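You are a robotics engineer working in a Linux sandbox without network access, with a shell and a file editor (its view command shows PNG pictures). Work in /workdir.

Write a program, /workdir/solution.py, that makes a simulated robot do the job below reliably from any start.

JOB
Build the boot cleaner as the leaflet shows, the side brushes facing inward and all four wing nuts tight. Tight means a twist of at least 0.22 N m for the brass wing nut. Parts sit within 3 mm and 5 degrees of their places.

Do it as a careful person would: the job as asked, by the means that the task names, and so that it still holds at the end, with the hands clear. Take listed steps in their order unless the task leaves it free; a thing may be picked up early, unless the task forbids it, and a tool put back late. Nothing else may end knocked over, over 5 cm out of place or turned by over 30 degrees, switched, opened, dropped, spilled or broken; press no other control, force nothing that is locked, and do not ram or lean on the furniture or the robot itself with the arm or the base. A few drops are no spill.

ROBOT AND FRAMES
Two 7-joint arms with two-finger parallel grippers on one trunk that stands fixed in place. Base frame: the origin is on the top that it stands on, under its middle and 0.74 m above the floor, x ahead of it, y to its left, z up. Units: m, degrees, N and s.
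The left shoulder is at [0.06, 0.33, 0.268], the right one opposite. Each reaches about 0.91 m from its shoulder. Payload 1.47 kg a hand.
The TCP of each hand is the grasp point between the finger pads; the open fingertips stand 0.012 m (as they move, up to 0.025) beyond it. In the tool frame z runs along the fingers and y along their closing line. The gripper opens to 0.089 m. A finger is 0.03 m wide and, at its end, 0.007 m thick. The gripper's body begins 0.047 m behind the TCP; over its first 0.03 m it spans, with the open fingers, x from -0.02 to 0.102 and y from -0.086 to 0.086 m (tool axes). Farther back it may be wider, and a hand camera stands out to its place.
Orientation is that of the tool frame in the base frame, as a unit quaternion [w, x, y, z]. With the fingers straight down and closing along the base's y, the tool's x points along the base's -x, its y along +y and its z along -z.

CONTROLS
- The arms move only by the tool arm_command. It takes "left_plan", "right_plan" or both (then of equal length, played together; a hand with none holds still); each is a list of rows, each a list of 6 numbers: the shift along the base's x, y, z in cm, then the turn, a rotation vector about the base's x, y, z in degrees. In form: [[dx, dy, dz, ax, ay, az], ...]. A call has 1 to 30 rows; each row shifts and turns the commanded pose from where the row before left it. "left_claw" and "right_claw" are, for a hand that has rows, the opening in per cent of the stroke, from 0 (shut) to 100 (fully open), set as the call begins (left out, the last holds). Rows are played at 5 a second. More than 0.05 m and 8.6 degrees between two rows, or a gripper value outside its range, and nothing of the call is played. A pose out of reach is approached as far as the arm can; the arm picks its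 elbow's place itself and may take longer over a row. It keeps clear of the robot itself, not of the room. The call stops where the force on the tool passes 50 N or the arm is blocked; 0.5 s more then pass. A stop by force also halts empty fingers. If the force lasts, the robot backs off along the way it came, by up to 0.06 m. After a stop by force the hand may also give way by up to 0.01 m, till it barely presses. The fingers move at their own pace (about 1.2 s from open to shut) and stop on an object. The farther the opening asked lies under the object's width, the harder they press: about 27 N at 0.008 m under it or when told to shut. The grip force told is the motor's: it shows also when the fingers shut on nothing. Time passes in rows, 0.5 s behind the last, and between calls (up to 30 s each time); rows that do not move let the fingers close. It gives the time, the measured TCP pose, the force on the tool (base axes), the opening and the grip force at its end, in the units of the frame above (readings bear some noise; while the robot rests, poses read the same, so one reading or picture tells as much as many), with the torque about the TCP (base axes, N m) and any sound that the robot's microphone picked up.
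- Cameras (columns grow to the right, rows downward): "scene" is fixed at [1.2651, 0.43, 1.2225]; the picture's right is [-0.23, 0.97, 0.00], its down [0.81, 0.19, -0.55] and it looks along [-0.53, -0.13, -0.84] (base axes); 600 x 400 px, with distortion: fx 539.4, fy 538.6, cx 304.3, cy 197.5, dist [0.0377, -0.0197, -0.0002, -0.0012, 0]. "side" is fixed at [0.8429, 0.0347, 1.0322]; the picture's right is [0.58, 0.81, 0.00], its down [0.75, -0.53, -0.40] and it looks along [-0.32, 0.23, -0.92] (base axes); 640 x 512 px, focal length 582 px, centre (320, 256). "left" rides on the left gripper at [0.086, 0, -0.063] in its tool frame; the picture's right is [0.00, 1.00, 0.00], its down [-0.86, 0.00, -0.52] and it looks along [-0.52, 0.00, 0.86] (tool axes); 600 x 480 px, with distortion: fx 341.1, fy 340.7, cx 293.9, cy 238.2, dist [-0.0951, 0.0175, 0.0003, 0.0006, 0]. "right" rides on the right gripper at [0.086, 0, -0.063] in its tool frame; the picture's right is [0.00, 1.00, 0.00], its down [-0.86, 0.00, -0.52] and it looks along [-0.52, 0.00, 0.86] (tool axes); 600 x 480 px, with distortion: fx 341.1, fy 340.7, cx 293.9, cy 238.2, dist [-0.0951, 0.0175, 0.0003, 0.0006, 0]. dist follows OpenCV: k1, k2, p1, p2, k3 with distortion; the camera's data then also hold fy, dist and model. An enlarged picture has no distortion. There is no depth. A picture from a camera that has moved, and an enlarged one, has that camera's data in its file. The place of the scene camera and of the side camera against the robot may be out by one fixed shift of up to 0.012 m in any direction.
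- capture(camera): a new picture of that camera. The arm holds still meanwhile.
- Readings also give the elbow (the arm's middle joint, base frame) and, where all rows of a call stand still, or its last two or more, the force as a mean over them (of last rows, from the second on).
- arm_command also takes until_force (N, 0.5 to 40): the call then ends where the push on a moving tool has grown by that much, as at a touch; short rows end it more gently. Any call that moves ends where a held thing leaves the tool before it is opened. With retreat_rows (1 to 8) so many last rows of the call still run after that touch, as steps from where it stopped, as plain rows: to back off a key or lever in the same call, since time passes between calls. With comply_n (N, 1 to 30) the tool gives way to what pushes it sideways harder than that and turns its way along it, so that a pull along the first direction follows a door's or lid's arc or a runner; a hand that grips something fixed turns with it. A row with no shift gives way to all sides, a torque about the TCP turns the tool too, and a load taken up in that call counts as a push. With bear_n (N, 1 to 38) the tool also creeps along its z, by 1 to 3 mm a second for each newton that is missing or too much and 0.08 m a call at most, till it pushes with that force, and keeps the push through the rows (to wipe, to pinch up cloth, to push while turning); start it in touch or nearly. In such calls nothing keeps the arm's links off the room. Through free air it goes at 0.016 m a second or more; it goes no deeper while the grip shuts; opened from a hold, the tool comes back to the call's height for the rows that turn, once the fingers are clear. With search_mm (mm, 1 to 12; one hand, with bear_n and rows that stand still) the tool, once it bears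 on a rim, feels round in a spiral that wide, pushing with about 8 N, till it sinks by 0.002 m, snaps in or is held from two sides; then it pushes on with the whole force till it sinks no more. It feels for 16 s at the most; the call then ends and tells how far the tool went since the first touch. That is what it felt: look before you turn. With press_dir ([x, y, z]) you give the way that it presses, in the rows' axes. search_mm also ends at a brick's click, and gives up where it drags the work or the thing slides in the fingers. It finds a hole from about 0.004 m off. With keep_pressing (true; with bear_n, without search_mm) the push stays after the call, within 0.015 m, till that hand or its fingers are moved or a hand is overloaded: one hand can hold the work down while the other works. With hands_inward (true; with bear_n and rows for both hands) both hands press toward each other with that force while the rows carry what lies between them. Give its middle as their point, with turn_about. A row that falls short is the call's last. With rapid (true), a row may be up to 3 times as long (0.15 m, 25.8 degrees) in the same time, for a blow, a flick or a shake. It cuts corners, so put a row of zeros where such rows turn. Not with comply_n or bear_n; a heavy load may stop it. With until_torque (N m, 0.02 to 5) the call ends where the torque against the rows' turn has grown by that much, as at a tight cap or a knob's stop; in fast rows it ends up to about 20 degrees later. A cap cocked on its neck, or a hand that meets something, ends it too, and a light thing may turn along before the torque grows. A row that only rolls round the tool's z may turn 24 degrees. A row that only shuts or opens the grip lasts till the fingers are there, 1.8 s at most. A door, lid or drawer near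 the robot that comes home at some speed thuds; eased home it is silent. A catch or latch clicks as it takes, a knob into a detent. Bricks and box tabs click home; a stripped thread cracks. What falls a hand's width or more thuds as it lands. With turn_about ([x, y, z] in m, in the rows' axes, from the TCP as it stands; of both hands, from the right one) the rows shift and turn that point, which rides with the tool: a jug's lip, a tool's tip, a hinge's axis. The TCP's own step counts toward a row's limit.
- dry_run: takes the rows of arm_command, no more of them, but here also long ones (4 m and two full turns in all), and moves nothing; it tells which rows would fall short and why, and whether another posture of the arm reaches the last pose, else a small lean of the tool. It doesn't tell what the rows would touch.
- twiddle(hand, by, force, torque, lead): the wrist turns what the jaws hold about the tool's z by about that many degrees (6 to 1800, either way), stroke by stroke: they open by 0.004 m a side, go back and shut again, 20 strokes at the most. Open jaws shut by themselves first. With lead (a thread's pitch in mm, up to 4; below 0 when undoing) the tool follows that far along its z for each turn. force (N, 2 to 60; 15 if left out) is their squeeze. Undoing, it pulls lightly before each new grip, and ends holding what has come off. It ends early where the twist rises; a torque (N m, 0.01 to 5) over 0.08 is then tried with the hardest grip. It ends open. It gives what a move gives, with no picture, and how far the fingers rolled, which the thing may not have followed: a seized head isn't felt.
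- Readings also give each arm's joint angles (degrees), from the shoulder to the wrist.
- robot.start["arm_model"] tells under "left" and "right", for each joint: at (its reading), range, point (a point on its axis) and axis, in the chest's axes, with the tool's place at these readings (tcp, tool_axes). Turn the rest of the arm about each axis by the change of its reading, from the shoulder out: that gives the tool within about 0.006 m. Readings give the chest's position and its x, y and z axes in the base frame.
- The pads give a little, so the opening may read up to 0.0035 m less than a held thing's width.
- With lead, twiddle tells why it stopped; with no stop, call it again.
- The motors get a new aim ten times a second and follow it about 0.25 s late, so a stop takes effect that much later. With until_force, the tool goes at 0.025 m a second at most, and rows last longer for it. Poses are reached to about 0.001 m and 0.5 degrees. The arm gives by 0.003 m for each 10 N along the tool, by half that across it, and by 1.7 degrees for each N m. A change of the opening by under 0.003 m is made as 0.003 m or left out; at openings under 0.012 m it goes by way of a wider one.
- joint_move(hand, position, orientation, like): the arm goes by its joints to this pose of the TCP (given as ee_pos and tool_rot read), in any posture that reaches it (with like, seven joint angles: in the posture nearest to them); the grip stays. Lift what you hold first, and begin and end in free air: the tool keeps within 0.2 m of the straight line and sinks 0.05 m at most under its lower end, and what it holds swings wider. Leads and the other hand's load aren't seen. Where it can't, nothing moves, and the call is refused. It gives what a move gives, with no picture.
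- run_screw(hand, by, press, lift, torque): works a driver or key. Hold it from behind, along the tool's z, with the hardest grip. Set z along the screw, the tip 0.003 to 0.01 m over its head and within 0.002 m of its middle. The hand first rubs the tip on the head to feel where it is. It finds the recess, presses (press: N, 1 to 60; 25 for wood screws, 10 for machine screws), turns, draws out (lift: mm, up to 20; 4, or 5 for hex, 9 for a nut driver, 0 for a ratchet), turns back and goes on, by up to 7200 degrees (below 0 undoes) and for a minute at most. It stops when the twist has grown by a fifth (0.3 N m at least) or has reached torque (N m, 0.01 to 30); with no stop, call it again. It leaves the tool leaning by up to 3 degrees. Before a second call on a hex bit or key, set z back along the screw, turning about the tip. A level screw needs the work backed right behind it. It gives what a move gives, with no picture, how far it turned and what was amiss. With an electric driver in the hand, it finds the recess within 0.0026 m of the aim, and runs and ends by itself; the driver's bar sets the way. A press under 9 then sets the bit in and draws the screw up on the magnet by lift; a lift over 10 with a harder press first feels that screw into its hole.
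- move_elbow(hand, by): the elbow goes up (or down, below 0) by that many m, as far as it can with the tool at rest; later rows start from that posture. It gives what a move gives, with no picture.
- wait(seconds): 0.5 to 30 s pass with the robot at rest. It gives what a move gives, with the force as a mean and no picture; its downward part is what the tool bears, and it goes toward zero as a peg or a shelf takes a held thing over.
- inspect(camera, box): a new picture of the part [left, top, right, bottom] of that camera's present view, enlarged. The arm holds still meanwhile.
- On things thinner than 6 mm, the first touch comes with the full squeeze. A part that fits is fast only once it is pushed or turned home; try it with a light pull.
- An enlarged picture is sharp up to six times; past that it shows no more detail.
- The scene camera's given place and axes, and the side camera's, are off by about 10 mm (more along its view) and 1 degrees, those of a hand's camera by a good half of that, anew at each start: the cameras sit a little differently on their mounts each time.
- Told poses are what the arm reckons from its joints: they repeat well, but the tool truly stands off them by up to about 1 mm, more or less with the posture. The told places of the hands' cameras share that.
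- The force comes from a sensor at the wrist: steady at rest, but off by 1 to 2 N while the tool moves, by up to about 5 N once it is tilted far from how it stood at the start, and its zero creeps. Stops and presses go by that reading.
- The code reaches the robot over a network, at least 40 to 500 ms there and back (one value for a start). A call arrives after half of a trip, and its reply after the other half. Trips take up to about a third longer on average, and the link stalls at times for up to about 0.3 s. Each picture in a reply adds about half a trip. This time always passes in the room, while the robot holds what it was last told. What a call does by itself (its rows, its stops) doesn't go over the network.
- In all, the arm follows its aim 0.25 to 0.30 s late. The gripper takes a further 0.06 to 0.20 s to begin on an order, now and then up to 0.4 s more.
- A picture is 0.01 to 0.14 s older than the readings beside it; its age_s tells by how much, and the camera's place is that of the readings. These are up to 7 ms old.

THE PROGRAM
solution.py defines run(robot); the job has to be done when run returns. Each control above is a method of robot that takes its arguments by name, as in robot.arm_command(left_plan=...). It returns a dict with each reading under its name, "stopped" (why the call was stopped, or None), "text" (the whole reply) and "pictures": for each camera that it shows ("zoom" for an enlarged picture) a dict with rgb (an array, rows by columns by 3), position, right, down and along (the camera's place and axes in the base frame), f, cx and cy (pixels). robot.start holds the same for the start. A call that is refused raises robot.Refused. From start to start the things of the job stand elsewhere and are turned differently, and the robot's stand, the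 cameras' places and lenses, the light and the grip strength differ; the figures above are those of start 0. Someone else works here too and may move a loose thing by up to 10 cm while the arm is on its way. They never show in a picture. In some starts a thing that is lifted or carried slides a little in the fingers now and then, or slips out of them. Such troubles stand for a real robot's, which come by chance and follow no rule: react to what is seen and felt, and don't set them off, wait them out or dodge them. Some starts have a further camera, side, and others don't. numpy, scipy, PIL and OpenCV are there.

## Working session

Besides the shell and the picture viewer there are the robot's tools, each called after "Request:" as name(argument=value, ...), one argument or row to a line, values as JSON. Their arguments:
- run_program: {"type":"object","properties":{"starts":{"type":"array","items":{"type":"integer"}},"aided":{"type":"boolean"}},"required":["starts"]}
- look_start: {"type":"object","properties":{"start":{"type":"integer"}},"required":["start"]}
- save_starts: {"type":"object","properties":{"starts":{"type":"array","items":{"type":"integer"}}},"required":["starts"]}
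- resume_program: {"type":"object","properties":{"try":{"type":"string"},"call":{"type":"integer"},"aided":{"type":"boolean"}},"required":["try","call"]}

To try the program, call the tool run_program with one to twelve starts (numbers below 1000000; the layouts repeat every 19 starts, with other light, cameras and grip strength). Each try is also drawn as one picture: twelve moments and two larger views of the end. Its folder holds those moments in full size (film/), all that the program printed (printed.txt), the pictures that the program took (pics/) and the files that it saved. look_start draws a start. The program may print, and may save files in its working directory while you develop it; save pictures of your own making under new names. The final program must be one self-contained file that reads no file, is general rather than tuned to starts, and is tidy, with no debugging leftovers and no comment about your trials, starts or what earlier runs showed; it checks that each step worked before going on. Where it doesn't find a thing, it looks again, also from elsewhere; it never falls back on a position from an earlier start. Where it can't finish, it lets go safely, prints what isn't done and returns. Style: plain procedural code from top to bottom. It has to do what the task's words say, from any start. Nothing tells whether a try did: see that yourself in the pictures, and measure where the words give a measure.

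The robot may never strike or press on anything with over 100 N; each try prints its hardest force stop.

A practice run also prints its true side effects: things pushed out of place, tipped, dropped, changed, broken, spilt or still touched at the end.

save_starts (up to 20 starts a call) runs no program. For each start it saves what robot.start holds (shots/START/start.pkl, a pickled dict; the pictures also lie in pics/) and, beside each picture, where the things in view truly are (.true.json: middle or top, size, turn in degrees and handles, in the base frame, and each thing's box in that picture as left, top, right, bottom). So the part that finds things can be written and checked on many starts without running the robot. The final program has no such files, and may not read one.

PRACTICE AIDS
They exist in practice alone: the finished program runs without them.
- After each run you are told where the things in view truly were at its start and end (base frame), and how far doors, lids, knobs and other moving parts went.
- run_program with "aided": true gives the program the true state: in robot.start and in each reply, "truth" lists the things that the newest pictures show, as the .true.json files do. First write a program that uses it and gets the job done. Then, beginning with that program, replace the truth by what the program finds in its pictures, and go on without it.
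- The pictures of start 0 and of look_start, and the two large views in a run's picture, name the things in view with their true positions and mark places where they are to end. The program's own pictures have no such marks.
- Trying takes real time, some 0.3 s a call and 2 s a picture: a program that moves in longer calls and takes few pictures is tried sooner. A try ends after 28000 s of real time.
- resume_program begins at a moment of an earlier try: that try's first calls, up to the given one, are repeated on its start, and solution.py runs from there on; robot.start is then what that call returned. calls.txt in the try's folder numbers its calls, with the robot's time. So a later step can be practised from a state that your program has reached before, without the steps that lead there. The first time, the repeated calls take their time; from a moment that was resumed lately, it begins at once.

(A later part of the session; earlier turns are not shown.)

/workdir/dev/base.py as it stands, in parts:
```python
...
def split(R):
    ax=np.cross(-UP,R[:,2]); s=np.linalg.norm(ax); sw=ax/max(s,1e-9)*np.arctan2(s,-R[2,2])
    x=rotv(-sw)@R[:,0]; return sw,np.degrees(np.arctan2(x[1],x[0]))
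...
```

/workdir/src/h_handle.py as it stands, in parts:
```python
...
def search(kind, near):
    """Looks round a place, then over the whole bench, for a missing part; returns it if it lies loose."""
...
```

```bash
cd /workdir && for s in 0 1 2 3 4 5 6 7 8 9 10 11; do echo "== $s"; grep -E "STOP|MISSED|NOGRIP|FAILED|EMPTY|search|NONE|hook|REFUSED" runs/017_start$s/dev.txt | cut -c1-190 | head -14; done
```

```text
== 0
[24 42] check_seat EMPTY sole brush (-25, 0, 0, 90) err [128.6 105.2   8.7] yaw -0.2 lean 0/0 cl [-97.1   6.4] d -0.03 
[24 42] check_seat EMPTY sole brush (25, 0, 0, 90) err [-103.9 -127.6    8.7] yaw -0.2 lean 0/0 cl [-98.2  16.8] d 0.13 
[24 42] check_seat EMPTY sole brush (-75, 0, 0, 90) err [93.1 69.9  8.7] yaw -0.2 lean 0/0 cl [-98.1  -4.7] d -0.20 
[24 42] check_seat EMPTY sole brush (75, 0, 0, 90) err [-68.4 -92.4   8.7] yaw -0.2 lean 0/0 cl [-97.9   3. ] d 0.02 
[73 110] check_seat EMPTY sole brush (-75, 0, 0, 90) err [-34.9 -36.1   0.7] yaw -0.2 lean 0/0 cl [0. 0.] d 0.00 
[73 110] check_seat EMPTY sole brush (75, 0, 0, 90) err [36.6 34.6  0.7] yaw -0.2 lean 0/0 cl [-85.9   1.2] d -0.06 
[125 180] check_seat EMPTY sleeve (-118, -50, 0, 0) err [-119.1    4.1    8.7] yaw -76.2 lean 0/0 cl [-90.5  -9.2] d -1.06 
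[125 180] check_seat EMPTY sleeve (-118, 50, 0, 0) err [-189.6   75.1    8.7] yaw -76.2 lean 0/0 cl [-19.2  -6.5] d -0.39 
[125 180] check_seat EMPTY sleeve (118, -50, 0, 0) err [-19.7  85.5   8.7] yaw 47.8 lean 0/0 cl [-4.7  0. ] d -0.05 
[125 180] check_seat EMPTY sleeve (118, 50, 0, 0) err [-90.2 156.4   8.7] yaw 47.8 lean 0/0 cl [0. 0.] d 0.00 
[165 236] check_seat EMPTY sleeve (-118, 50, 0, 0) err [-69.6  71.1   0.7] yaw -80.2 lean 0/0 cl [0.  1.4] d 0.03 
[165 236] check_seat EMPTY sleeve (118, -50, 0, 0) err [-19.7  85.5   8.7] yaw 47.8 lean 0/0 cl [-22.4  -0.9] d -0.31 
[165 236] check_seat EMPTY sleeve (118, 50, 0, 0) err [-90.2 156.4   8.7] yaw 47.8 lean 0/0 cl [-85.3   3.8] d -0.88 
[191 277] check_seat EMPTY sleeve (-118, 50, 0, 0) err [-69.6  71.1   0.7] yaw -80.2 lean 0/0 cl [0. 0.] d 0.00 
== 1
[28 43] check_seat EMPTY sole brush (-25, 0, 0, 90) err [126.6 105.2   7.3] yaw 0.0 lean 0/0 cl [-97.7   9. ] d 0.11 
[28 43] check_seat EMPTY sole brush (25, 0, 0, 90) err [-107.  -127.4    7.3] yaw 0.0 lean 0/0 cl [0. 0.] d 0.00 
[28 43] check_seat EMPTY sole brush (-75, 0, 0, 90) err [91.3 69.8  7.3] yaw 0.0 lean 0/0 cl [-97.6   4.3] d -0.01 
[28 43] check_seat EMPTY sole brush (75, 0, 0, 90) err [-71.7 -92.1   7.3] yaw 0.0 lean 0/0 cl [0. 0.] d 0.00 
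[38 61]     STOP stopped in row 7 (left hand): the held thing left the tool; the commanded pose is now the measured one ['glide', 'travel', 'offer'] [-84.1   6.  171.4] F [-0.1, 0.0, 0.1] M 
[38 61] offer FAILED 
[41 63] check_seat EMPTY sole brush (-25, 0, 0, 90) err [123.6 128.2  13.3] yaw -11.0 lean 0/94 cl [-98.5  11.7] d 0.06 
[41 63] check_seat EMPTY sole brush (25, 0, 0, 90) err [-107.  -127.4    7.3] yaw 0.0 lean 0/0 cl [-98.8   5.6] d 0.02 
[41 63] check_seat EMPTY sole brush (-75, 0, 0, 90) err [88.3 92.8 13.3] yaw -11.0 lean 0/94 cl [-96.1  12.7] d 0.01 
[41 63] check_seat EMPTY sole brush (75, 0, 0, 90) err [-71.7 -92.1   7.3] yaw 0.0 lean 0/0 cl [-96.8   3.5] d 0.03 
[41 63] search sole brush near [-84.   6. 171.] -> sole brush [-206.   -2.    8.] lean 90 missing False 
[44 67] check_seat EMPTY sole brush (-25, 0, 0, 90) err [123.6 128.2  13.3] yaw -11.0 lean 0/94 cl [-99.1   3.4] d -0.06 
[44 67] check_seat EMPTY sole brush (25, 0, 0, 90) err [-107.  -127.4    7.3] yaw 0.0 lean 0/0 cl [0. 0.] d 0.00 
[44 67] check_seat EMPTY sole brush (-75, 0, 0, 90) err [88.3 92.8 13.3] yaw -11.0 lean 0/94 cl [-96.7   3.3] d 0.01 
== 2
[27 44] check_seat EMPTY sole brush (-25, 0, 0, 90) err [128.6 106.1   8.7] yaw 0.2 lean 0/0 cl [-98.2   7.9] d 0.07 
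[27 44] check_seat EMPTY sole brush (25, 0, 0, 90) err [-105.1 -126.4    8.7] yaw 0.2 lean 0/0 cl [ 0.  -3.2] d -0.14 
[27 44] check_seat EMPTY sole brush (-75, 0, 0, 90) err [93.4 70.7  8.7] yaw 0.2 lean 0/0 cl [-97.1   6.9] d 0.04 
[27 44] check_seat EMPTY sole brush (75, 0, 0, 90) err [-69.9 -90.9   8.7] yaw 0.2 lean 0/0 cl [0. 0.] d 0.00 
[36 60]     STOP stopped in row 5 (left hand): the held thing left the tool; the commanded pose is now the measured one ['glide', 'travel', 'offer'] [-190.7   17.   121.5] F [0.0, 0.2, 0.1] 
[36 60] offer FAILED 
[39 62] check_seat EMPTY sole brush (-25, 0, 0, 90) err [125.6 107.1   8.7] yaw 0.2 lean 0/0 cl [-97.8   9.9] d 0.04 
[39 62] check_seat EMPTY sole brush (25, 0, 0, 90) err [-105.1 -126.4    8.7] yaw 0.2 lean 0/0 cl [0. 0.] d 0.00 
[39 62] check_seat EMPTY sole brush (-75, 0, 0, 90) err [90.4 71.7  8.7] yaw 0.2 lean 0/0 cl [-96.6   7.3] d 0.05 
[39 62] check_seat EMPTY sole brush (75, 0, 0, 90) err [-69.9 -90.9   8.7] yaw 0.2 lean 0/0 cl [0. 0.] d 0.00 
[39 62] search sole brush near [-191.   17.  121.] -> sole brush [-189.   14.   12.] lean 0 missing False 
[42 66] check_seat EMPTY sole brush (-25, 0, 0, 90) err [125.6 107.1   8.7] yaw 0.2 lean 0/0 cl [-97.2   9.9] d 0.06 
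[42 66] check_seat EMPTY sole brush (25, 0, 0, 90) err [-105.1 -126.4    8.7] yaw 0.2 lean 0/0 cl [0. 0.] d 0.00 
[42 66] check_seat EMPTY sole brush (-75, 0, 0, 90) err [90.4 71.7  8.7] yaw 0.2 lean 0/0 cl [-98.6   5.7] d 0.03 
== 3
[54 77] check_seat EMPTY sole brush (25, 0, 0, 90) err [35.8 35.1  0.2] yaw 0.1 lean 0/0 cl [-95.4  10.3] d -0.07 
[54 77] check_seat EMPTY sole brush (-75, 0, 0, 90) err [-34.8 -35.7   0.2] yaw 0.1 lean 0/0 cl [-91.    2.7] d -0.09 
[54 77] check_seat EMPTY sole brush (75, 0, 0, 90) err [71.1 70.5  0.2] yaw 0.1 lean 0/0 cl [-97.9   3.3] d -0.01 
[77 110] check_seat EMPTY sole brush (-75, 0, 0, 90) err [-34.8 -35.7   0.2] yaw 0.1 lean 0/0 cl [-61.4 -34. ] d -1.29 
[77 110] check_seat EMPTY sole brush (75, 0, 0, 90) err [35.1 35.5  0.2] yaw 0.1 lean 0/0 cl [-90.3  -1.4] d -0.10 
[113 167] offer FAILED 
[124 185] check_seat EMPTY sole brush (-75, 0, 0, 90) err [-34.8 -35.7   0.2] yaw 0.1 lean 0/0 cl [-84.4   3.9] d -0.06 
[127 191] located sole brush NONE sc [62.1 45.5] cl [ 76.5  46.4 -33.5  -5.8] 
[127 191] approach NOGRIP sole brush [200.  19.  13.] lean 0 -> None 
[131 196] check_seat EMPTY sole brush (-75, 0, 0, 90) err [-34.8 -35.7   0.2] yaw 0.1 lean 0/0 cl [-83.5  -1.3] d -0.20 
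[131 196] search sole brush near [200.  19.  13.] -> sole brush [184. -34.  13.] lean 0 missing False 
[134 200] check_seat EMPTY sole brush (-75, 0, 0, 90) err [-34.8 -35.7   0.2] yaw 0.1 lean 0/0 cl [-97.7  -0.3] d -0.12 
[161 237] check_seat EMPTY sleeve (-118, -50, 0, 0) err [-76.8  23.5   8.2] yaw -6.9 lean 0/0 cl [-87.6  -0.9] d -0.32 
[161 237] check_seat EMPTY sleeve (-118, 50, 0, 0) err [-147.6   94.2    8.2] yaw -6.9 lean 0/0 cl [-92.2   2.3] d -1.06 
== 4
[26 46] check_seat EMPTY sole brush (-25, 0, 0, 90) err [144.9  91.8   8. ] yaw -6.1 lean 0/0 cl [-97.8  10.9] d -0.01 
[26 46] check_seat EMPTY sole brush (25, 0, 0, 90) err [-105.7 -125.8    8. ] yaw -0.1 lean 0/0 cl [-96.3   7.6] d -0.06 
[26 46] check_seat EMPTY sole brush (-75, 0, 0, 90) err [109.5  56.5   8. ] yaw -6.1 lean 0/0 cl [-91.4   0.6] d -0.17 
[26 46] check_seat EMPTY sole brush (75, 0, 0, 90) err [-70.3 -90.5   8. ] yaw -0.1 lean 0/0 cl [-97.2   4.8] d 0.01 
[74 123] check_seat EMPTY sole brush (-75, 0, 0, 90) err [-36.5 -34.5  -0. ] yaw -0.1 lean 0/0 cl [0. 0.] d 0.00 
[74 123] check_seat EMPTY sole brush (75, 0, 0, 90) err [34.7 36.5 -0. ] yaw -0.1 lean 0/0 cl [-83.9  -1.4] d -0.08 
[82 138] offer FAILED 
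[92 154] check_seat EMPTY sole brush (-75, 0, 0, 90) err [-36.5 -34.5  -0. ] yaw -0.1 lean 0/0 cl [0. 0.] d 0.00 
[92 154] check_seat EMPTY sole brush (75, 0, 0, 90) err [34.7 36.5 -0. ] yaw -0.1 lean 0/0 cl [-85.1  -1.2] d -0.10 
[146 237] check_seat EMPTY sleeve (-118, -50, 0, 0) err [ 83.4 145.8   8. ] yaw 1.9 lean 0/0 cl [-69.4   3.4] d -0.68 
[146 237] check_seat EMPTY sleeve (-118, 50, 0, 0) err [ 12.8 216.5   8. ] yaw 1.9 lean 0/0 cl [ 0.  22.6] d 0.45 
[146 237] check_seat EMPTY sleeve (118, -50, 0, 0) err [-45.5  60.5   8. ] yaw 47.9 lean 0/0 cl [-86.4  -8.4] d -0.55 
[146 237] check_seat EMPTY sleeve (118, 50, 0, 0) err [-116.2  131.3    8. ] yaw 47.9 lean 0/0 cl [-91.    2.5] d -0.92 
[171 280] check_seat EMPTY sleeve (-118, -50, 0, 0) err [ 83.4 145.8   8. ] yaw 1.9 lean 0/0 cl [0. 0.] d 0.00 
== 5
[27 44] check_seat EMPTY sole brush (-25, 0, 0, 90) err [127.8 105.7   8.1] yaw 0.0 lean 0/0 cl [-90.7   8.1] d -0.01 
[27 44] check_seat EMPTY sole brush (25, 0, 0, 90) err [-105.8 -126.9    8.1] yaw 0.0 lean 0/0 cl [0. 0.] d 0.00 
[27 44] check_seat EMPTY sole brush (-75, 0, 0, 90) err [92.5 70.4  8.1] yaw 0.0 lean 0/0 cl [-97.4   4.9] d -0.05 
[27 44] check_seat EMPTY sole brush (75, 0, 0, 90) err [-70.5 -91.6   8.1] yaw 0.0 lean 0/0 cl [0. 0.] d 0.00 
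[35 58]     STOP stopped in row 2 (left hand): the held thing left the tool; the commanded pose is now the measured one ['glide', 'take', 'fill_seats'] [-190.5   15.5   67.7] F [0.0, 0.1, 0.
[37 60] take MISSED sole brush [-189.   16.   13.] lean 0 -> pitch 0 roll -0 yaw -27 w 30.0 proper True at [ 0.2  0.  29.5] F 0.1 
[41 67] check_seat EMPTY sole brush (-25, 0, 0, 90) err [127.8 106.7   8.1] yaw 0.0 lean 0/0 cl [-95.7  15.4] d -0.01 
[41 67] check_seat EMPTY sole brush (25, 0, 0, 90) err [-105.8 -126.9    8.1] yaw 0.0 lean 0/0 cl [-95.3   6.5] d -0.06 
[41 67] check_seat EMPTY sole brush (-75, 0, 0, 90) err [92.5 71.4  8.1] yaw 0.0 lean 0/0 cl [-84.5   1. ] d -0.06 
[41 67] check_seat EMPTY sole brush (75, 0, 0, 90) err [-70.5 -91.6   8.1] yaw 0.0 lean 0/0 cl [-97.1   3.9] d -0.00 
[64 105] check_seat EMPTY sole brush (-25, 0, 0, 90) err [-35.2 -35.3   0.1] yaw 0.0 lean 0/0 cl [-90.9   2.7] d -0.12 
[64 105] check_seat EMPTY sole brush (-75, 0, 0, 90) err [-70.5 -70.6   0.1] yaw 0.0 lean 0/0 cl [0. 0.] d 0.00 
[64 105] check_seat EMPTY sole brush (75, 0, 0, 90) err [35.5 35.4  0.1] yaw 0.0 lean 0/0 cl [-88.4  -2.5] d -0.08 
[144 228] check_seat EMPTY sleeve (-118, -50, 0, 0) err [-87.5  11.6   8.1] yaw 6.0 lean 0/0 cl [-88.1   0.6] d -0.29 
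== 6
[25 40] check_seat EMPTY sole brush (-25, 0, 0, 90) err [127.5 106.5   8.3] yaw 0.0 lean 0/0 cl [-96.8   9.4] d -0.09 
[25 40] check_seat EMPTY sole brush (25, 0, 0, 90) err [-106.2 -127.1    8.3] yaw 0.0 lean 0/0 cl [-96.9  10.6] d 0.02 
[25 40] check_seat EMPTY sole brush (-75, 0, 0, 90) err [92.2 71.1  8.3] yaw 0.0 lean 0/0 cl [-96.5  -0.2] d -0.27 
[25 40] check_seat EMPTY sole brush (75, 0, 0, 90) err [-70.8 -91.8   8.3] yaw 0.0 lean 0/0 cl [-98.1   6.3] d 0.03 
[75 111] check_seat EMPTY sole brush (-75, 0, 0, 90) err [-36.8 -34.9   0.3] yaw 0.0 lean 0/0 cl [ 0.  -8.6] d -0.17 
[75 111] check_seat EMPTY sole brush (75, 0, 0, 90) err [35.2 35.2  0.3] yaw 0.0 lean 0/0 cl [-85.4  -0.9] d -0.05 
[131 188] check_seat EMPTY sleeve (-118, -50, 0, 0) err [-13.8  85.3   8.3] yaw 1.0 lean 0/0 cl [-81.4  -3.2] d -1.02 
[131 188] check_seat EMPTY sleeve (-118, 50, 0, 0) err [-84.6 156.    8.3] yaw 1.0 lean 0/0 cl [-88.7  -6.8] d -1.02 
[131 188] check_seat EMPTY sleeve (118, -50, 0, 0) err [-93.1 -28.7   8.3] yaw 17.0 lean 0/0 cl [-74.4  -0.4] d -0.75 
[131 188] check_seat EMPTY sleeve (118, 50, 0, 0) err [-163.8   42.     8.3] yaw 17.0 lean 0/0 cl [ 0.  10.1] d 0.20 
[191 272] check_seat EMPTY sleeve (-118, 50, 0, 0) err [-70.6  70.    0.3] yaw 18.0 lean 0/0 cl [-65.6  -4.4] d -0.89 
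[191 272] check_seat EMPTY sleeve (118, -50, 0, 0) err [-93.1 -28.7   8.3] yaw 17.0 lean 0/0 cl [0. 0.] d 0.00 
[191 272] check_seat EMPTY sleeve (118, 50, 0, 0) err [-163.8   42.     8.3] yaw 17.0 lean 0/0 cl [0. 0.] d 0.00 
[215 317] check_seat EMPTY sleeve (-118, 50, 0, 0) err [-70.6  70.    0.3] yaw 18.0 lean 0/0 cl [0. 0.] d 0.00 
== 7
[27 49] check_seat EMPTY sole brush (-25, 0, 0, 90) err [127.3 106.4   6.2] yaw 0.0 lean 0/0 cl [-93.4  13.5] d 0.01 
[27 49] check_seat EMPTY sole brush (25, 0, 0, 90) err [-106.3 -126.2    6.2] yaw 0.0 lean 0/0 cl [0. 0.] d -0.08 
[27 49] check_seat EMPTY sole brush (-75, 0, 0, 90) err [92.  71.   6.2] yaw 0.0 lean 0/0 cl [-98.2   2.5] d -0.04 
[27 49] check_seat EMPTY sole brush (75, 0, 0, 90) err [-71.  -90.8   6.2] yaw 0.0 lean 0/0 cl [0. 0.] d 0.00 
[51 90] check_seat EMPTY sole brush (25, 0, 0, 90) err [34.7 35.8 -1.8] yaw 0.0 lean 0/0 cl [-92.6   7.3] d -0.15 
[51 90] check_seat EMPTY sole brush (-75, 0, 0, 90) err [-36.  -35.   -1.8] yaw 0.0 lean 0/0 cl [-92.6   7.8] d -0.06 
[51 90] check_seat EMPTY sole brush (75, 0, 0, 90) err [70.  71.2 -1.8] yaw 0.0 lean 0/0 cl [-98.4   3. ] d -0.03 
[102 178] check_seat EMPTY sole brush (75, 0, 0, 90) err [35.  35.2 -1.8] yaw 0.0 lean 0/0 cl [-91.6  -2.5] d -0.12 
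[110 194] offer FAILED 
[121 212] check_seat EMPTY sole brush (75, 0, 0, 90) err [35.  35.2 -1.8] yaw 0.0 lean 0/0 cl [-90.2   2.7] d -0.05 
[149 258] check_seat EMPTY sleeve (-118, -50, 0, 0) err [ 59.  140.3   6.2] yaw -49.0 lean 0/0 cl [-86.5   0.6] d -1.06 
[149 258] check_seat EMPTY sleeve (-118, 50, 0, 0) err [-11.7 210.9   6.2] yaw -49.0 lean 0/0 cl [ 0.  12.7] d 0.19 
[149 258] check_seat EMPTY sleeve (118, -50, 0, 0) err [-50.2  57.3   6.2] yaw 61.0 lean 0/0 cl [-70.    5.1] d -0.13 
[149 258] check_seat EMPTY sleeve (118, 50, 0, 0) err [-121.   127.9    6.2] yaw 61.0 lean 0/0 cl [-75.6  -6.3] d -1.16 
== 8
[27 46] check_seat EMPTY sole brush (-25, 0, 0, 90) err [126.9 105.5   7.6] yaw -0.1 lean 0/0 cl [-96.8   9.5] d 0.06 
[27 46] check_seat EMPTY sole brush (25, 0, 0, 90) err [-106.6 -127.2    7.6] yaw -0.1 lean 0/0 cl [0. 0.] d 0.00 
[27 46] check_seat EMPTY sole brush (-75, 0, 0, 90) err [91.5 70.2  7.6] yaw -0.1 lean 0/0 cl [-95.5   5.4] d 0.05 
[27 46] check_seat EMPTY sole brush (75, 0, 0, 90) err [-71.2 -91.9   7.6] yaw -0.1 lean 0/0 cl [0. 0.] d 0.00 
[53 87] check_seat EMPTY sole brush (25, 0, 0, 90) err [35.4 35.8 -0.4] yaw -0.1 lean 0/0 cl [-93.4   8.1] d -0.11 
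[53 87] check_seat EMPTY sole brush (-75, 0, 0, 90) err [-35.5 -34.8  -0.4] yaw -0.1 lean 0/0 cl [-78.6   7.5] d 0.03 
[53 87] check_seat EMPTY sole brush (75, 0, 0, 90) err [70.8 71.1 -0.4] yaw -0.1 lean 0/0 cl [-97.9   3.1] d 0.01 
[79 129] check_seat EMPTY sole brush (-75, 0, 0, 90) err [-35.5 -34.8  -0.4] yaw -0.1 lean 0/0 cl [0. 0.] d 0.00 
[79 129] check_seat EMPTY sole brush (75, 0, 0, 90) err [34.8 36.1 -0.4] yaw -0.1 lean 0/0 cl [-86.8  -1.6] d -0.09 
[82 134] located sole brush NONE sc [42.8 43.2] cl [ 70.3  46.3 -82.9   2.7] 
[82 134] approach NOGRIP sole brush [252.  16.  13.] lean 0 -> None 
[85 139] check_seat EMPTY sole brush (-75, 0, 0, 90) err [-35.5 -34.8  -0.4] yaw -0.1 lean 0/0 cl [0. 0.] d 0.00 
[85 139] check_seat EMPTY sole brush (75, 0, 0, 90) err [34.8 36.1 -0.4] yaw -0.1 lean 0/0 cl [-87.6  -2.4] d -0.08 
[85 139] search sole brush near [252.  16.  13.] -> sole brush [212.  54.  13.] lean 0 missing False 
== 9
[28 45] check_seat EMPTY sole brush (-25, 0, 0, 90) err [128.1 105.9   8.4] yaw 0.0 lean 0/0 cl [-96.8   7. ] d -0.02 
[28 45] check_seat EMPTY sole brush (25, 0, 0, 90) err [-105.5 -126.7    8.4] yaw 0.0 lean 0/0 cl [ 0. 16.] d 0.32 
[28 45] check_seat EMPTY sole brush (-75, 0, 0, 90) err [92.8 70.5  8.4] yaw 0.0 lean 0/0 cl [-95.2   4.9] d -0.00 
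[28 45] check_seat EMPTY sole brush (75, 0, 0, 90) err [-70.2 -91.4   8.4] yaw 0.0 lean 0/0 cl [0. 0.] d 0.00 
[51 80] check_seat EMPTY sole brush (25, 0, 0, 90) err [35.5 35.3  0.4] yaw 0.0 lean 0/0 cl [-92.6   8. ] d -0.17 
[51 80] check_seat EMPTY sole brush (-75, 0, 0, 90) err [-35.2 -35.5   0.4] yaw 0.0 lean 0/0 cl [-91.3   7.8] d -0.14 
[51 80] check_seat EMPTY sole brush (75, 0, 0, 90) err [70.8 70.6  0.4] yaw 0.0 lean 0/0 cl [-98.1   4.3] d 0.02 
[74 115] check_seat EMPTY sole brush (-75, 0, 0, 90) err [-35.2 -35.5   0.4] yaw 0.0 lean 0/0 cl [0. 0.] d 0.00 
[74 115] check_seat EMPTY sole brush (75, 0, 0, 90) err [35.8 35.6  0.4] yaw 0.0 lean 0/0 cl [-85.4  -3.3] d -0.10 
[132 195] check_seat EMPTY sleeve (-118, -50, 0, 0) err [ 39.8 120.8   8.4] yaw 21.0 lean 0/0 cl [ 0.  22.3] d 0.45 
[132 195] check_seat EMPTY sleeve (-118, 50, 0, 0) err [-31.  191.4   8.4] yaw 21.0 lean 0/0 cl [0. 0.] d 0.00 
[132 195] check_seat EMPTY sleeve (118, -50, 0, 0) err [-83.4 -13.3   8.4] yaw 24.0 lean 0/0 cl [-70.9  -2. ] d -0.13 
[132 195] check_seat EMPTY sleeve (118, 50, 0, 0) err [-154.2   57.4    8.4] yaw 24.0 lean 0/0 cl [-20.5   3.7] d -0.59 
[161 243] check_seat EMPTY sleeve (-118, -50, 0, 0) err [ 39.8 120.8   8.4] yaw 21.0 lean 0/0 cl [-84.9  -2.6] d -1.40 
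== 10
[27 48] check_seat EMPTY sole brush (-25, 0, 0, 90) err [127.8 105.3   7.8] yaw 0.0 lean 0/0 cl [-96.1   6.7] d -0.06 
[27 48] check_seat EMPTY sole brush (25, 0, 0, 90) err [-105.8 -127.3    7.8] yaw 0.0 lean 0/0 cl [-97.9  12.3] d 0.04 
[27 48] check_seat EMPTY sole brush (-75, 0, 0, 90) err [92.5 69.9  7.8] yaw 0.0 lean 0/0 cl [-98.7  -3.4] d -0.13 
[27 48] check_seat EMPTY sole brush (75, 0, 0, 90) err [-70.5 -92.    7.8] yaw 0.0 lean 0/0 cl [-97.9   5.8] d -0.01 
[52 87] check_seat EMPTY sole brush (-25, 0, 0, 90) err [-36.2 -35.7  -0.2] yaw 0.0 lean 0/0 cl [-98.9   0.7] d -0.22 
[52 87] check_seat EMPTY sole brush (-75, 0, 0, 90) err [-71.5 -71.1  -0.2] yaw 0.0 lean 0/0 cl [-95.9   6.8] d 0.07 
[52 87] check_seat EMPTY sole brush (75, 0, 0, 90) err [34.5 35.  -0.2] yaw 0.0 lean 0/0 cl [0. 0.] d 0.00 
[75 128] check_seat EMPTY sole brush (-75, 0, 0, 90) err [-35.5 -35.1  -0.2] yaw 0.0 lean 0/0 cl [0. 0.] d 0.00 
[75 128] check_seat EMPTY sole brush (75, 0, 0, 90) err [34.5 35.  -0.2] yaw 0.0 lean 0/0 cl [-86.5   0.7] d -0.13 
[83 143] offer FAILED 
[94 160] check_seat EMPTY sole brush (-75, 0, 0, 90) err [-35.5 -35.1  -0.2] yaw 0.0 lean 0/0 cl [-91.1  11.4] d 0.17 
[94 160] check_seat EMPTY sole brush (75, 0, 0, 90) err [34.5 35.  -0.2] yaw 0.0 lean 0/0 cl [-88.1   8.1] d 0.01 
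[145 241] check_seat EMPTY sleeve (-118, -50, 0, 0) err [ 42.4 112.2   7.8] yaw 38.0 lean 0/0 cl [-83.   -2.7] d -1.02 
[145 241] check_seat EMPTY sleeve (-118, 50, 0, 0) err [-28.3 182.8   7.8] yaw 38.0 lean 0/0 cl [0. 6.] d 0.12 
== 11
[54 91] check_seat EMPTY sole brush (25, 0, 0, 90) err [36.4 34.7 -0.1] yaw -0.1 lean 0/0 cl [-92.3  13.2] d 0.02 
[54 91] check_seat EMPTY sole brush (-75, 0, 0, 90) err [-34.4 -35.9  -0.1] yaw -0.1 lean 0/0 cl [-91.6   4.9] d 0.03 
[54 91] check_seat EMPTY sole brush (75, 0, 0, 90) err [71.8 70.  -0.1] yaw -0.1 lean 0/0 cl [-98.4   5.6] d 0.04 
[77 128] check_seat EMPTY sole brush (-75, 0, 0, 90) err [-34.4 -35.9  -0.1] yaw -0.1 lean 0/0 cl [0. 0.] d 0.00 
[77 128] check_seat EMPTY sole brush (75, 0, 0, 90) err [34.8 35.  -0.1] yaw -0.1 lean 0/0 cl [-87.6   0. ] d -0.14 
[129 206] check_seat EMPTY sole brush (25, 0, 0, 90) err [-0.6 -0.3 -0.1] yaw -0.1 lean 0/0 cl [77.4 60. ] d -0.06 
[132 210] search sole brush near [ 0. -0.  0.] -> None missing False 
[135 215] check_seat EMPTY sleeve (-118, -50, 0, 0) err [-58.6  52.4   7.9] yaw 77.9 lean 0/0 cl [-82.5  -1.9] d -1.14 
[135 215] check_seat EMPTY sleeve (-118, 50, 0, 0) err [-129.2  123.2    7.9] yaw 77.9 lean 0/0 cl [-85.8  -7.3] d -1.00 
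[135 215] check_seat EMPTY sleeve (118, -50, 0, 0) err [-74.5  -3.    7.9] yaw 84.9 lean 0/0 cl [-84.6   0.1] d -0.89 
[135 215] check_seat EMPTY sleeve (118, 50, 0, 0) err [-145.    67.8    7.9] yaw 84.9 lean 0/0 cl [ 0.  14.7] d 0.17 
[159 259] check_seat EMPTY sleeve (-118, 50, 0, 0) err [-71.2  70.2  -0.1] yaw 12.9 lean 0/0 cl [-69.6   3. ] d -1.10 
[159 259] check_seat EMPTY sleeve (118, -50, 0, 0) err [-74.5  -3.    7.9] yaw 84.9 lean 0/0 cl [0. 0.] d 0.00 
[159 259] check_seat EMPTY sleeve (118, 50, 0, 0) err [-145.    67.8    7.9] yaw 84.9 lean 0/0 cl [0. 0.] d 0.00 
```

```bash
cd /workdir && cat > dev/show.py <<'EOF'
"""show.py RUNGLOB [pattern|-] [nmin nmax] : compact view of dev.txt"""
import sys,re,glob
pat=sys.argv[2] if len(sys.argv)>2 and sys.argv[2]!='-' else None
if pat=='bad': pat='STOP|MISSED|NOGRIP|FAILED|EMPTY|search|NONE|hook|REFUSED|False$|Error'
lo,hi=(int(sys.argv[3]),int(sys.argv[4])) if len(sys.argv)>4 else (0,1e9)
W=int(sys.argv[5]) if len(sys.argv)>5 else 150
for f in sorted(glob.glob(f'/workdir/runs/{sys.argv[1]}/dev.txt'),key=lambda f:(f.split('/')[-2][:3],int(re.findall(r'start(\d+)',f)[0]))):
    print('==',f.split('/')[-2]); prev=''
    for l in open(f):
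        l=l.rstrip(); m=re.match(r'\[(\d+) ',l)
        if not m: print(l); continue
        p,prev=prev,l
        if 'EMPTY' in l and not re.search(r'\] (offer|run_down)',p):
            c=re.search(r'cl \[ *(-?[\d.]+)',l)
            if float(c.group(1))<20: continue
        if not lo<=int(m.group(1))<=hi or pat and not re.search(pat,l): continue
        l=re.sub(r'STOP stopped in row \d+ \(left hand\): ','STOP ',l); l=l.replace('; the commanded pose is now the measured one','').replace("'",'')
        l=re.sub(r'\[ +','[',re.sub(r' +',' ',l)); l=re.sub(r'\.(?=[ \]])','',l)
        print(l[:W])
EOF
python dev/show.py '017_start[048]' bad | grep -v tighten | awk '{c[$3]++; if(c[$3]<22) print}' | cut -c1-130
```

```text
== 017_start0
[263 386] check_seat EMPTY sleeve (-118, -50, 0, 0) err [0.9 0.1 0.7] yaw -80.2 lean 0/0 cl [20.3 21.6] d 0.19
[263 386] check_seat EMPTY sleeve (-118, 50, 0, 0) err [0.4 0.1 0.7] yaw -88.2 lean 0/0 cl [23.4 29 ] d 0.28
[266 390] check_seat EMPTY sleeve (-118, 50, 0, 0) err [0.4 0.1 0.7] yaw -88.2 lean 0/0 cl [29 28.6] d 0.41
[270 398] search sleeve near [0 -0 0] -> sleeve [-156 -257 -7] lean 90 missing False cpu6
[274 406] approach NOGRIP sleeve [-156 -257 -7] lean 90 -> None
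[287 429] take MISSED sleeve [-336 -186 2] lean 90 -> pitch 45 roll 0 yaw -87 w 22.0 proper True at [13.5 0 42 ] F 0.1
[302 451] take MISSED sleeve [-339 -185 -11] lean 90 -> pitch 0 roll 0 yaw 6 w 50.0 proper False at [0 -25 27.5] F 0.1
[316 472] take MISSED sleeve [-337 -186 2] lean 90 -> pitch 45 roll 0 yaw 97 w 22.0 proper True at [13.5 -0 42 ] F 0.1
[337 501] take MISSED sleeve [-339 -185 -11] lean 90 -> pitch -15 roll 0 yaw 6 w 50.0 proper False at [-7.6 25 30.1] F 0.1
[359 541] take MISSED sleeve [-317 -186 2] lean 90 -> pitch 45 roll 0 yaw 94 w 22.0 proper True at [13.5 0 42 ] F 0.1
[373 564] take MISSED sleeve [-317 -185 2] lean 90 -> pitch 45 roll 0 yaw -89 w 22.0 proper True at [13.5 0 42 ] F 0.0
[391 596] take MISSED sleeve [-339 -186 2] lean 90 -> pitch 45 roll 0 yaw 99 w 22.0 proper True at [22 0 50.5] F 0.1
[410 622] take MISSED sleeve [-340 -185 -11] lean 90 -> pitch -30 roll 0 yaw 5 w 50.0 proper False at [-4.5 25 31.2] F 0.1
[427 645] take MISSED sleeve [-341 -185 -11] lean 90 -> pitch -15 roll 0 yaw 6 w 50.0 proper False at [5 25 30.8] F 0.1
[440 665] take MISSED sleeve [-344 -185 -11] lean 90 -> pitch 0 roll 0 yaw 6 w 50.0 proper False at [12 -25 27.4] F 0.1
[456 686] take MISSED sleeve [-340 -185 -11] lean 90 -> pitch 0 roll 0 yaw 5 w 50.0 proper False at [-12 25 27.5] F 0.0
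[472 707] take MISSED sleeve [-345 -185 -12] lean 90 -> pitch 0 roll 0 yaw -9 w 51.7 proper False at [-6.5 -24.1 27.4] F 0.1
[490 736] take MISSED sleeve [-353 -185 -11] lean 90 -> pitch 0 roll 0 yaw 7 w 50.0 proper False at [0 -25 27.3] F 0.0
[506 759] take MISSED sleeve [-353 -185 -12] lean 90 -> pitch -15 roll 0 yaw 7 w 50.0 proper False at [-7.5 -25 30.5] F 0.1
[519 781] take MISSED sleeve [-340 -185 2] lean 90 -> pitch 45 roll 0 yaw -88 w 22.0 proper True at [9.3 0 37.7] F 0.1
[539 820] take MISSED sleeve [-339 -186 2] lean 90 -> pitch 30 roll 0 yaw -87 w 22.0 proper True at [29.1 0 41 ] F 0.0
[552 841] take MISSED sleeve [-336 -186 -3] lean 89 -> pitch 30 roll 0 yaw 98 w 21.1 proper True at [26.5 0.3 45.5] F 0.0
[565 862] take MISSED sleeve [-329 -185 2] lean 90 -> pitch 30 roll 0 yaw -86 w 22.0 proper True at [29.1 0 41 ] F 0.1
[583 894] take MISSED sleeve [-337 -186 2] lean 90 -> pitch 45 roll 0 yaw 97 w 22.0 proper True at [13.5 -0 42 ] F 0.0
[597 917] take MISSED sleeve [-336 -186 2] lean 90 -> pitch 45 roll 0 yaw -87 w 22.0 proper True at [17.7 0 46.3] F 0.0
[618 958] take MISSED sleeve [-338 -184 3] lean 90 -> pitch 45 roll 0 yaw 96 w 22.0 proper True at [22.4 -0 50 ] F 0.1
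== 017_start4
[82 138] offer FAILED
[273 452] check_seat EMPTY sleeve (-118, 50, 0, 0) err [-0.2 1.5 -0 ] yaw 46.9 lean 0/0 cl [20 29.6] d 0.12
[276 456] check_seat EMPTY sleeve (-118, 50, 0, 0) err [-0.2 1.5 -0 ] yaw 46.9 lean 0/0 cl [20.9 25.6] d 0.28
[280 465] search sleeve near [0 0 0] -> sleeve [-51 -262 -6] lean 90 missing False cpu8
[284 475] approach NOGRIP sleeve [-51 -262 -6] lean 90 -> None
[288 482] approach NOGRIP sleeve [-255 -193 17] lean 0 -> None
[300 506] located sleeve NONE sc [92.2 111.2] cl [45.3 38.9 42.4 20.4 48.5 39.5]
[300 506] approach NOGRIP sleeve [-370 -183 14] lean 119 -> None cpu6
[304 512] search sleeve near [-370 -183 14] -> sleeve [-383 -182 6] lean 98 missing False
[311 525] located sleeve NONE sc [64.6 119.2] cl [5.1 31.7 62.5 53.7]
[311 525] approach NOGRIP sleeve [-383 -182 6] lean 98 -> None
[314 530] search sleeve near [-383 -182 6] -> sleeve [-384 -182 7] lean 96 missing False
[321 544] located sleeve NONE sc [85.1 109.8] cl [48.5 40.3 45.7 22.5]
[321 544] approach NOGRIP sleeve [-384 -182 7] lean 96 -> None
[324 550] search sleeve near [-384 -182 7] -> sleeve [-532 75 7] lean 79 missing False
[328 557] approach NOGRIP sleeve [-532 75 7] lean 79 -> None
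[328 557] approach NOGRIP sleeve [-347 242 -6] lean 90 -> sleeve [-347 242 -6] lean 90
[328 557] approach NOGRIP sleeve [-347 242 -6] lean 90 -> sleeve [-347 242 -6] lean 90
[328 557] approach NOGRIP sleeve [-347 242 -6] lean 90 -> sleeve [-347 242 -6] lean 90
[328 557] approach NOGRIP sleeve [-347 242 -6] lean 90 -> sleeve [-347 242 -6] lean 90
[328 557] approach NOGRIP sleeve [-347 242 -6] lean 90 -> sleeve [-347 242 -6] lean 90
[328 557] approach NOGRIP sleeve [-347 242 -6] lean 90 -> sleeve [-347 242 -6] lean 90
[328 557] approach NOGRIP sleeve [-347 242 -6] lean 90 -> sleeve [-347 242 -6] lean 90
[328 557] approach NOGRIP sleeve [-347 242 -6] lean 90 -> sleeve [-347 242 -6] lean 90
[328 557] approach NOGRIP sleeve [-347 242 -6] lean 90 -> sleeve [-347 242 -6] lean 90
[328 557] approach NOGRIP sleeve [-347 242 -6] lean 90 -> sleeve [-347 242 -6] lean 90
[328 557] approach NOGRIP sleeve [-347 242 -6] lean 90 -> sleeve [-347 242 -6] lean 90
[328 557] approach NOGRIP sleeve [-347 242 -6] lean 90 -> sleeve [-347 242 -6] lean 90
[328 557] approach NOGRIP sleeve [-347 242 -6] lean 90 -> sleeve [-347 242 -6] lean 90
[328 557] approach NOGRIP sleeve [-347 242 -6] lean 90 -> sleeve [-347 242 -6] lean 90
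== 017_start8
[82 134] located sole brush NONE sc [42.8 43.2] cl [70.3 46.3 -82.9 2.7]
[85 139] search sole brush near [252 16 13] -> sole brush [212 54 13] lean 0 missing False
[250 419] check_seat EMPTY sleeve (-118, -50, 0, 0) err [-1.7 -0.5 -0.4] yaw -89.1 lean 0/0 cl [25.4 22.4] d 0.22
[253 423] search sleeve near [0 0 0] -> None missing False
[259 431] located side brush NONE sc [76.9 74.9] cl [-3.5 38 -6.4 43.9]
[267 444] located side brush NONE sc [81 80.9] cl [-4 39.1 -3.6 45.7]
[275 456] located side brush NONE sc [77.7 75.3] cl [-3.1 37.6 -5.8 44.6]
[283 469] located side brush NONE sc [79.8 78.9] cl [-2.9 39.7 -3.2 43.2]
[325 547] search side brush near [84 14 37] -> side brush [-197 -24 20] lean 23 missing False cpu11
[373 696] search side brush near [-197 -24 20] -> side brush [308 155 12] lean 0 missing False cpu74
[385 722] search side brush near [308 155 12] -> side brush [81 50 20] lean 0 missing False cpu6
[395 751] search side brush near [81 50 20] -> side brush [-214 -7 12] lean 0 missing False cpu7
[401 760] located side brush NONE sc [-0.3 5.8] cl [4.4 -2.8 0.2 0.1]
[427 830] search side brush near [-214 -7 12] -> side brush [-133 -14 35] lean 45 missing False cpu43
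[436 856] search side brush near [-133 -14 35] -> side brush [-108 4 42] lean 66 missing False cpu12
[444 876] located side brush NONE sc [18.4 21.9] cl [-5.1 9.6 5.2 8.8]
[451 893] search side brush near [-108 4 42] -> side brush [-111 -2 46] lean 56 missing False cpu12
[457 908] located side brush NONE sc [32.5 38 ] cl [4.5 19.4 5.6 8 ]
[490 1004] search side brush near [-111 -2 46] -> side brush [-30 146 27] lean 55 missing False cpu56
[504 1043] search side brush near [-30 146 27] -> side brush [-102 -149 23] lean 19 missing False cpu10
[517 1082] search side brush near [-102 -149 23] -> side brush [43 -84 18] lean 90 missing False cpu16
[527 1100] located side brush NONE sc [29.9 69.6] cl [3.8 49.9 17 9.3]
[534 1111] located side brush NONE sc [38.6 70.5] cl [2.7 50 17.3 10.4]
[541 1121] located side brush NONE sc [3.1 20.4] cl [-21.7 12.8 10.3 13.3]
[562 1171] search side brush near [-156 20 12] -> side brush [-35 140 40] lean 54 missing False cpu28
[583 1226] search side brush near [-35 140 40] -> side brush [-162 -23 12] lean 0 missing False cpu16
```

```bash
cd /workdir && cat tmp/t19.py; python - <<'EOF'
import re,glob,collections,numpy as np
D=collections.defaultdict(list)
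for f in glob.glob('runs/017*/dev.txt'):
    prev=''
    for l in open(f):
        m=re.search(r'check_seat (\w+) (.*?) \((.*?)\) err \[(.*?)\].*cl \[(.*?)\] d (\S+)',l)
        if m:
            e=np.linalg.norm(list(map(float,m[4].split()))); cl=list(map(float,m[5].split()))
            after=bool(re.search(r'\] (offer|run_down)',prev))
            D[m[2],e<8,after].append((*cl,100*float(m[6])))
        prev=l
np.set_printoptions(precision=0,suppress=True)
for k in sorted(D):
    a=np.array(D[k]); a=a[a[:,0]!=0]
    print(k,len(a),'col',np.percentile(a[:,0],[0,10,50,90,100]),'lin',np.percentile(a[:,1],[0,10,50,90,100]),'d',np.percentile(a[:,2],[0,10,50,100]))
EOF
```

```text
# show all hypotheses: out.png wanted run:n ...
import sys; sys.path.insert(0,'/workdir/dev')
from rl import *
np.set_printoptions(precision=2); ims=[]
W=None if sys.argv[2]=='-' else sys.argv[2]
for a in sys.argv[3:]:
    r,n=a.split(':'); e=get(r,int(n)); p=load(e); S['loose']=[]; S['dbg0']=[]; take_stock(p,W)
    im=overlay(g,p,[(q['kind'],q['pose']) for q in S['loose']])
    rej=[d for d in S['dbg0'] if not any(q['pose'] is d[2] for q in S['loose']) and (d[0] not in('sleeve','wing nut') or W==d[0])]
    im=overlay(g,p,[(d[0],d[2]) for d in rej],im,(0,0,255))
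    for d in rej[:5]: print(a,d[0],d[1],uv(middle_of(d[0],d[2])).round(),round(lean_of(d[2])),round(d[3],2),round(d[4],2),d[5])
    ims+=[label(im,a[4:]),evim(p)]
montage(ims,4,sys.argv[1],(480,384))
('side brush', np.False_, False) 26 col [-76. -72. -62. -57. -44.] lin [-10.  -7.  -3.  11.  55.] d [-74. -70. -25.  12.]
('side brush', np.True_, False) 10 col [62. 63. 72. 76. 76.] lin [50. 51. 54. 57. 57.] d [38. 48. 56. 75.]
('side brush', np.True_, True) 19 col [32. 52. 65. 75. 79.] lin [40. 49. 55. 60. 61.] d [18. 22. 39. 85.]
('sleeve', np.False_, False) 71 col [-93. -90. -78. -41.  -5.] lin [-9. -6. -0.  3. 16.] d [-156. -122.  -89.   -5.]
('sleeve', np.False_, True) 1 col [-58. -58. -58. -58. -58.] lin [-7. -7. -7. -7. -7.] d [-77. -77. -77. -77.]
('sleeve', np.True_, False) 70 col [-4. 12. 20. 30. 38.] lin [18. 23. 30. 39. 44.] d [-26.   7.  22.  65.]
('sleeve', np.True_, True) 48 col [16. 40. 46. 53. 58.] lin [36. 40. 48. 55. 59.] d [ 30.  38.  64. 101.]
('sole brush', np.False_, False) 92 col [-99. -98. -96. -85. -61.] lin [-34.  -2.   5.  11.  17.] d [-129.  -17.   -3.   17.]
('sole brush', np.False_, True) 2 col [-98. -98. -98. -98. -98.] lin [10. 10. 11. 12. 12.] d [4. 4. 5. 6.]
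('sole brush', np.True_, False) 49 col [51. 60. 69. 80. 87.] lin [52. 59. 64. 75. 80.] d [-6.  7. 18. 49.]
('sole brush', np.True_, True) 48 col [54. 63. 71. 76. 80.] lin [48. 50. 60. 65. 77.] d [ 1.  8. 28. 63.]
('top rail', np.False_, False) 7 col [-100. -100. -100. -100.  -99.] lin [15. 15. 17. 18. 20.] d [23. 25. 27. 35.]
('top rail', np.True_, False) 3 col [86. 88. 92. 92. 92.] lin [25. 33. 64. 68. 69.] d [ 16.  21.  41. 102.]
('top rail', np.True_, True) 18 col [10. 14. 37. 52. 75.] lin [26. 33. 37. 41. 44.] d [ 7. 13. 24. 46.]
('wing nut', np.False_, False) 43 col [-99. -98. -97. -53.  -4.] lin [ 7.  8. 13. 25. 59.] d [-70. -10.   6.  35.]Traceback (most recent call last):
  File "<stdin>", line 15, in <module>
    return _quantile_unchecked(
        a, q, axis, out, overwrite_input, method, keepdims, weights)
    return _ureduce(a,
                    func=_quantile_ureduce_func,
    ...<5 lines>...
                    overwrite_input=overwrite_input,
                    method=method)
    r = func(a, **kwargs)
    result = _quantile(arr,
                       quantiles=q,
    ...<2 lines>...
                       out=out,
                       weights=wgt)
    slices_having_nans = np.isnan(arr[-1, ...])
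                                  ~~~^^^^^^^^^
IndexError: index -1 is out of bounds for axis 0 with size 0
```

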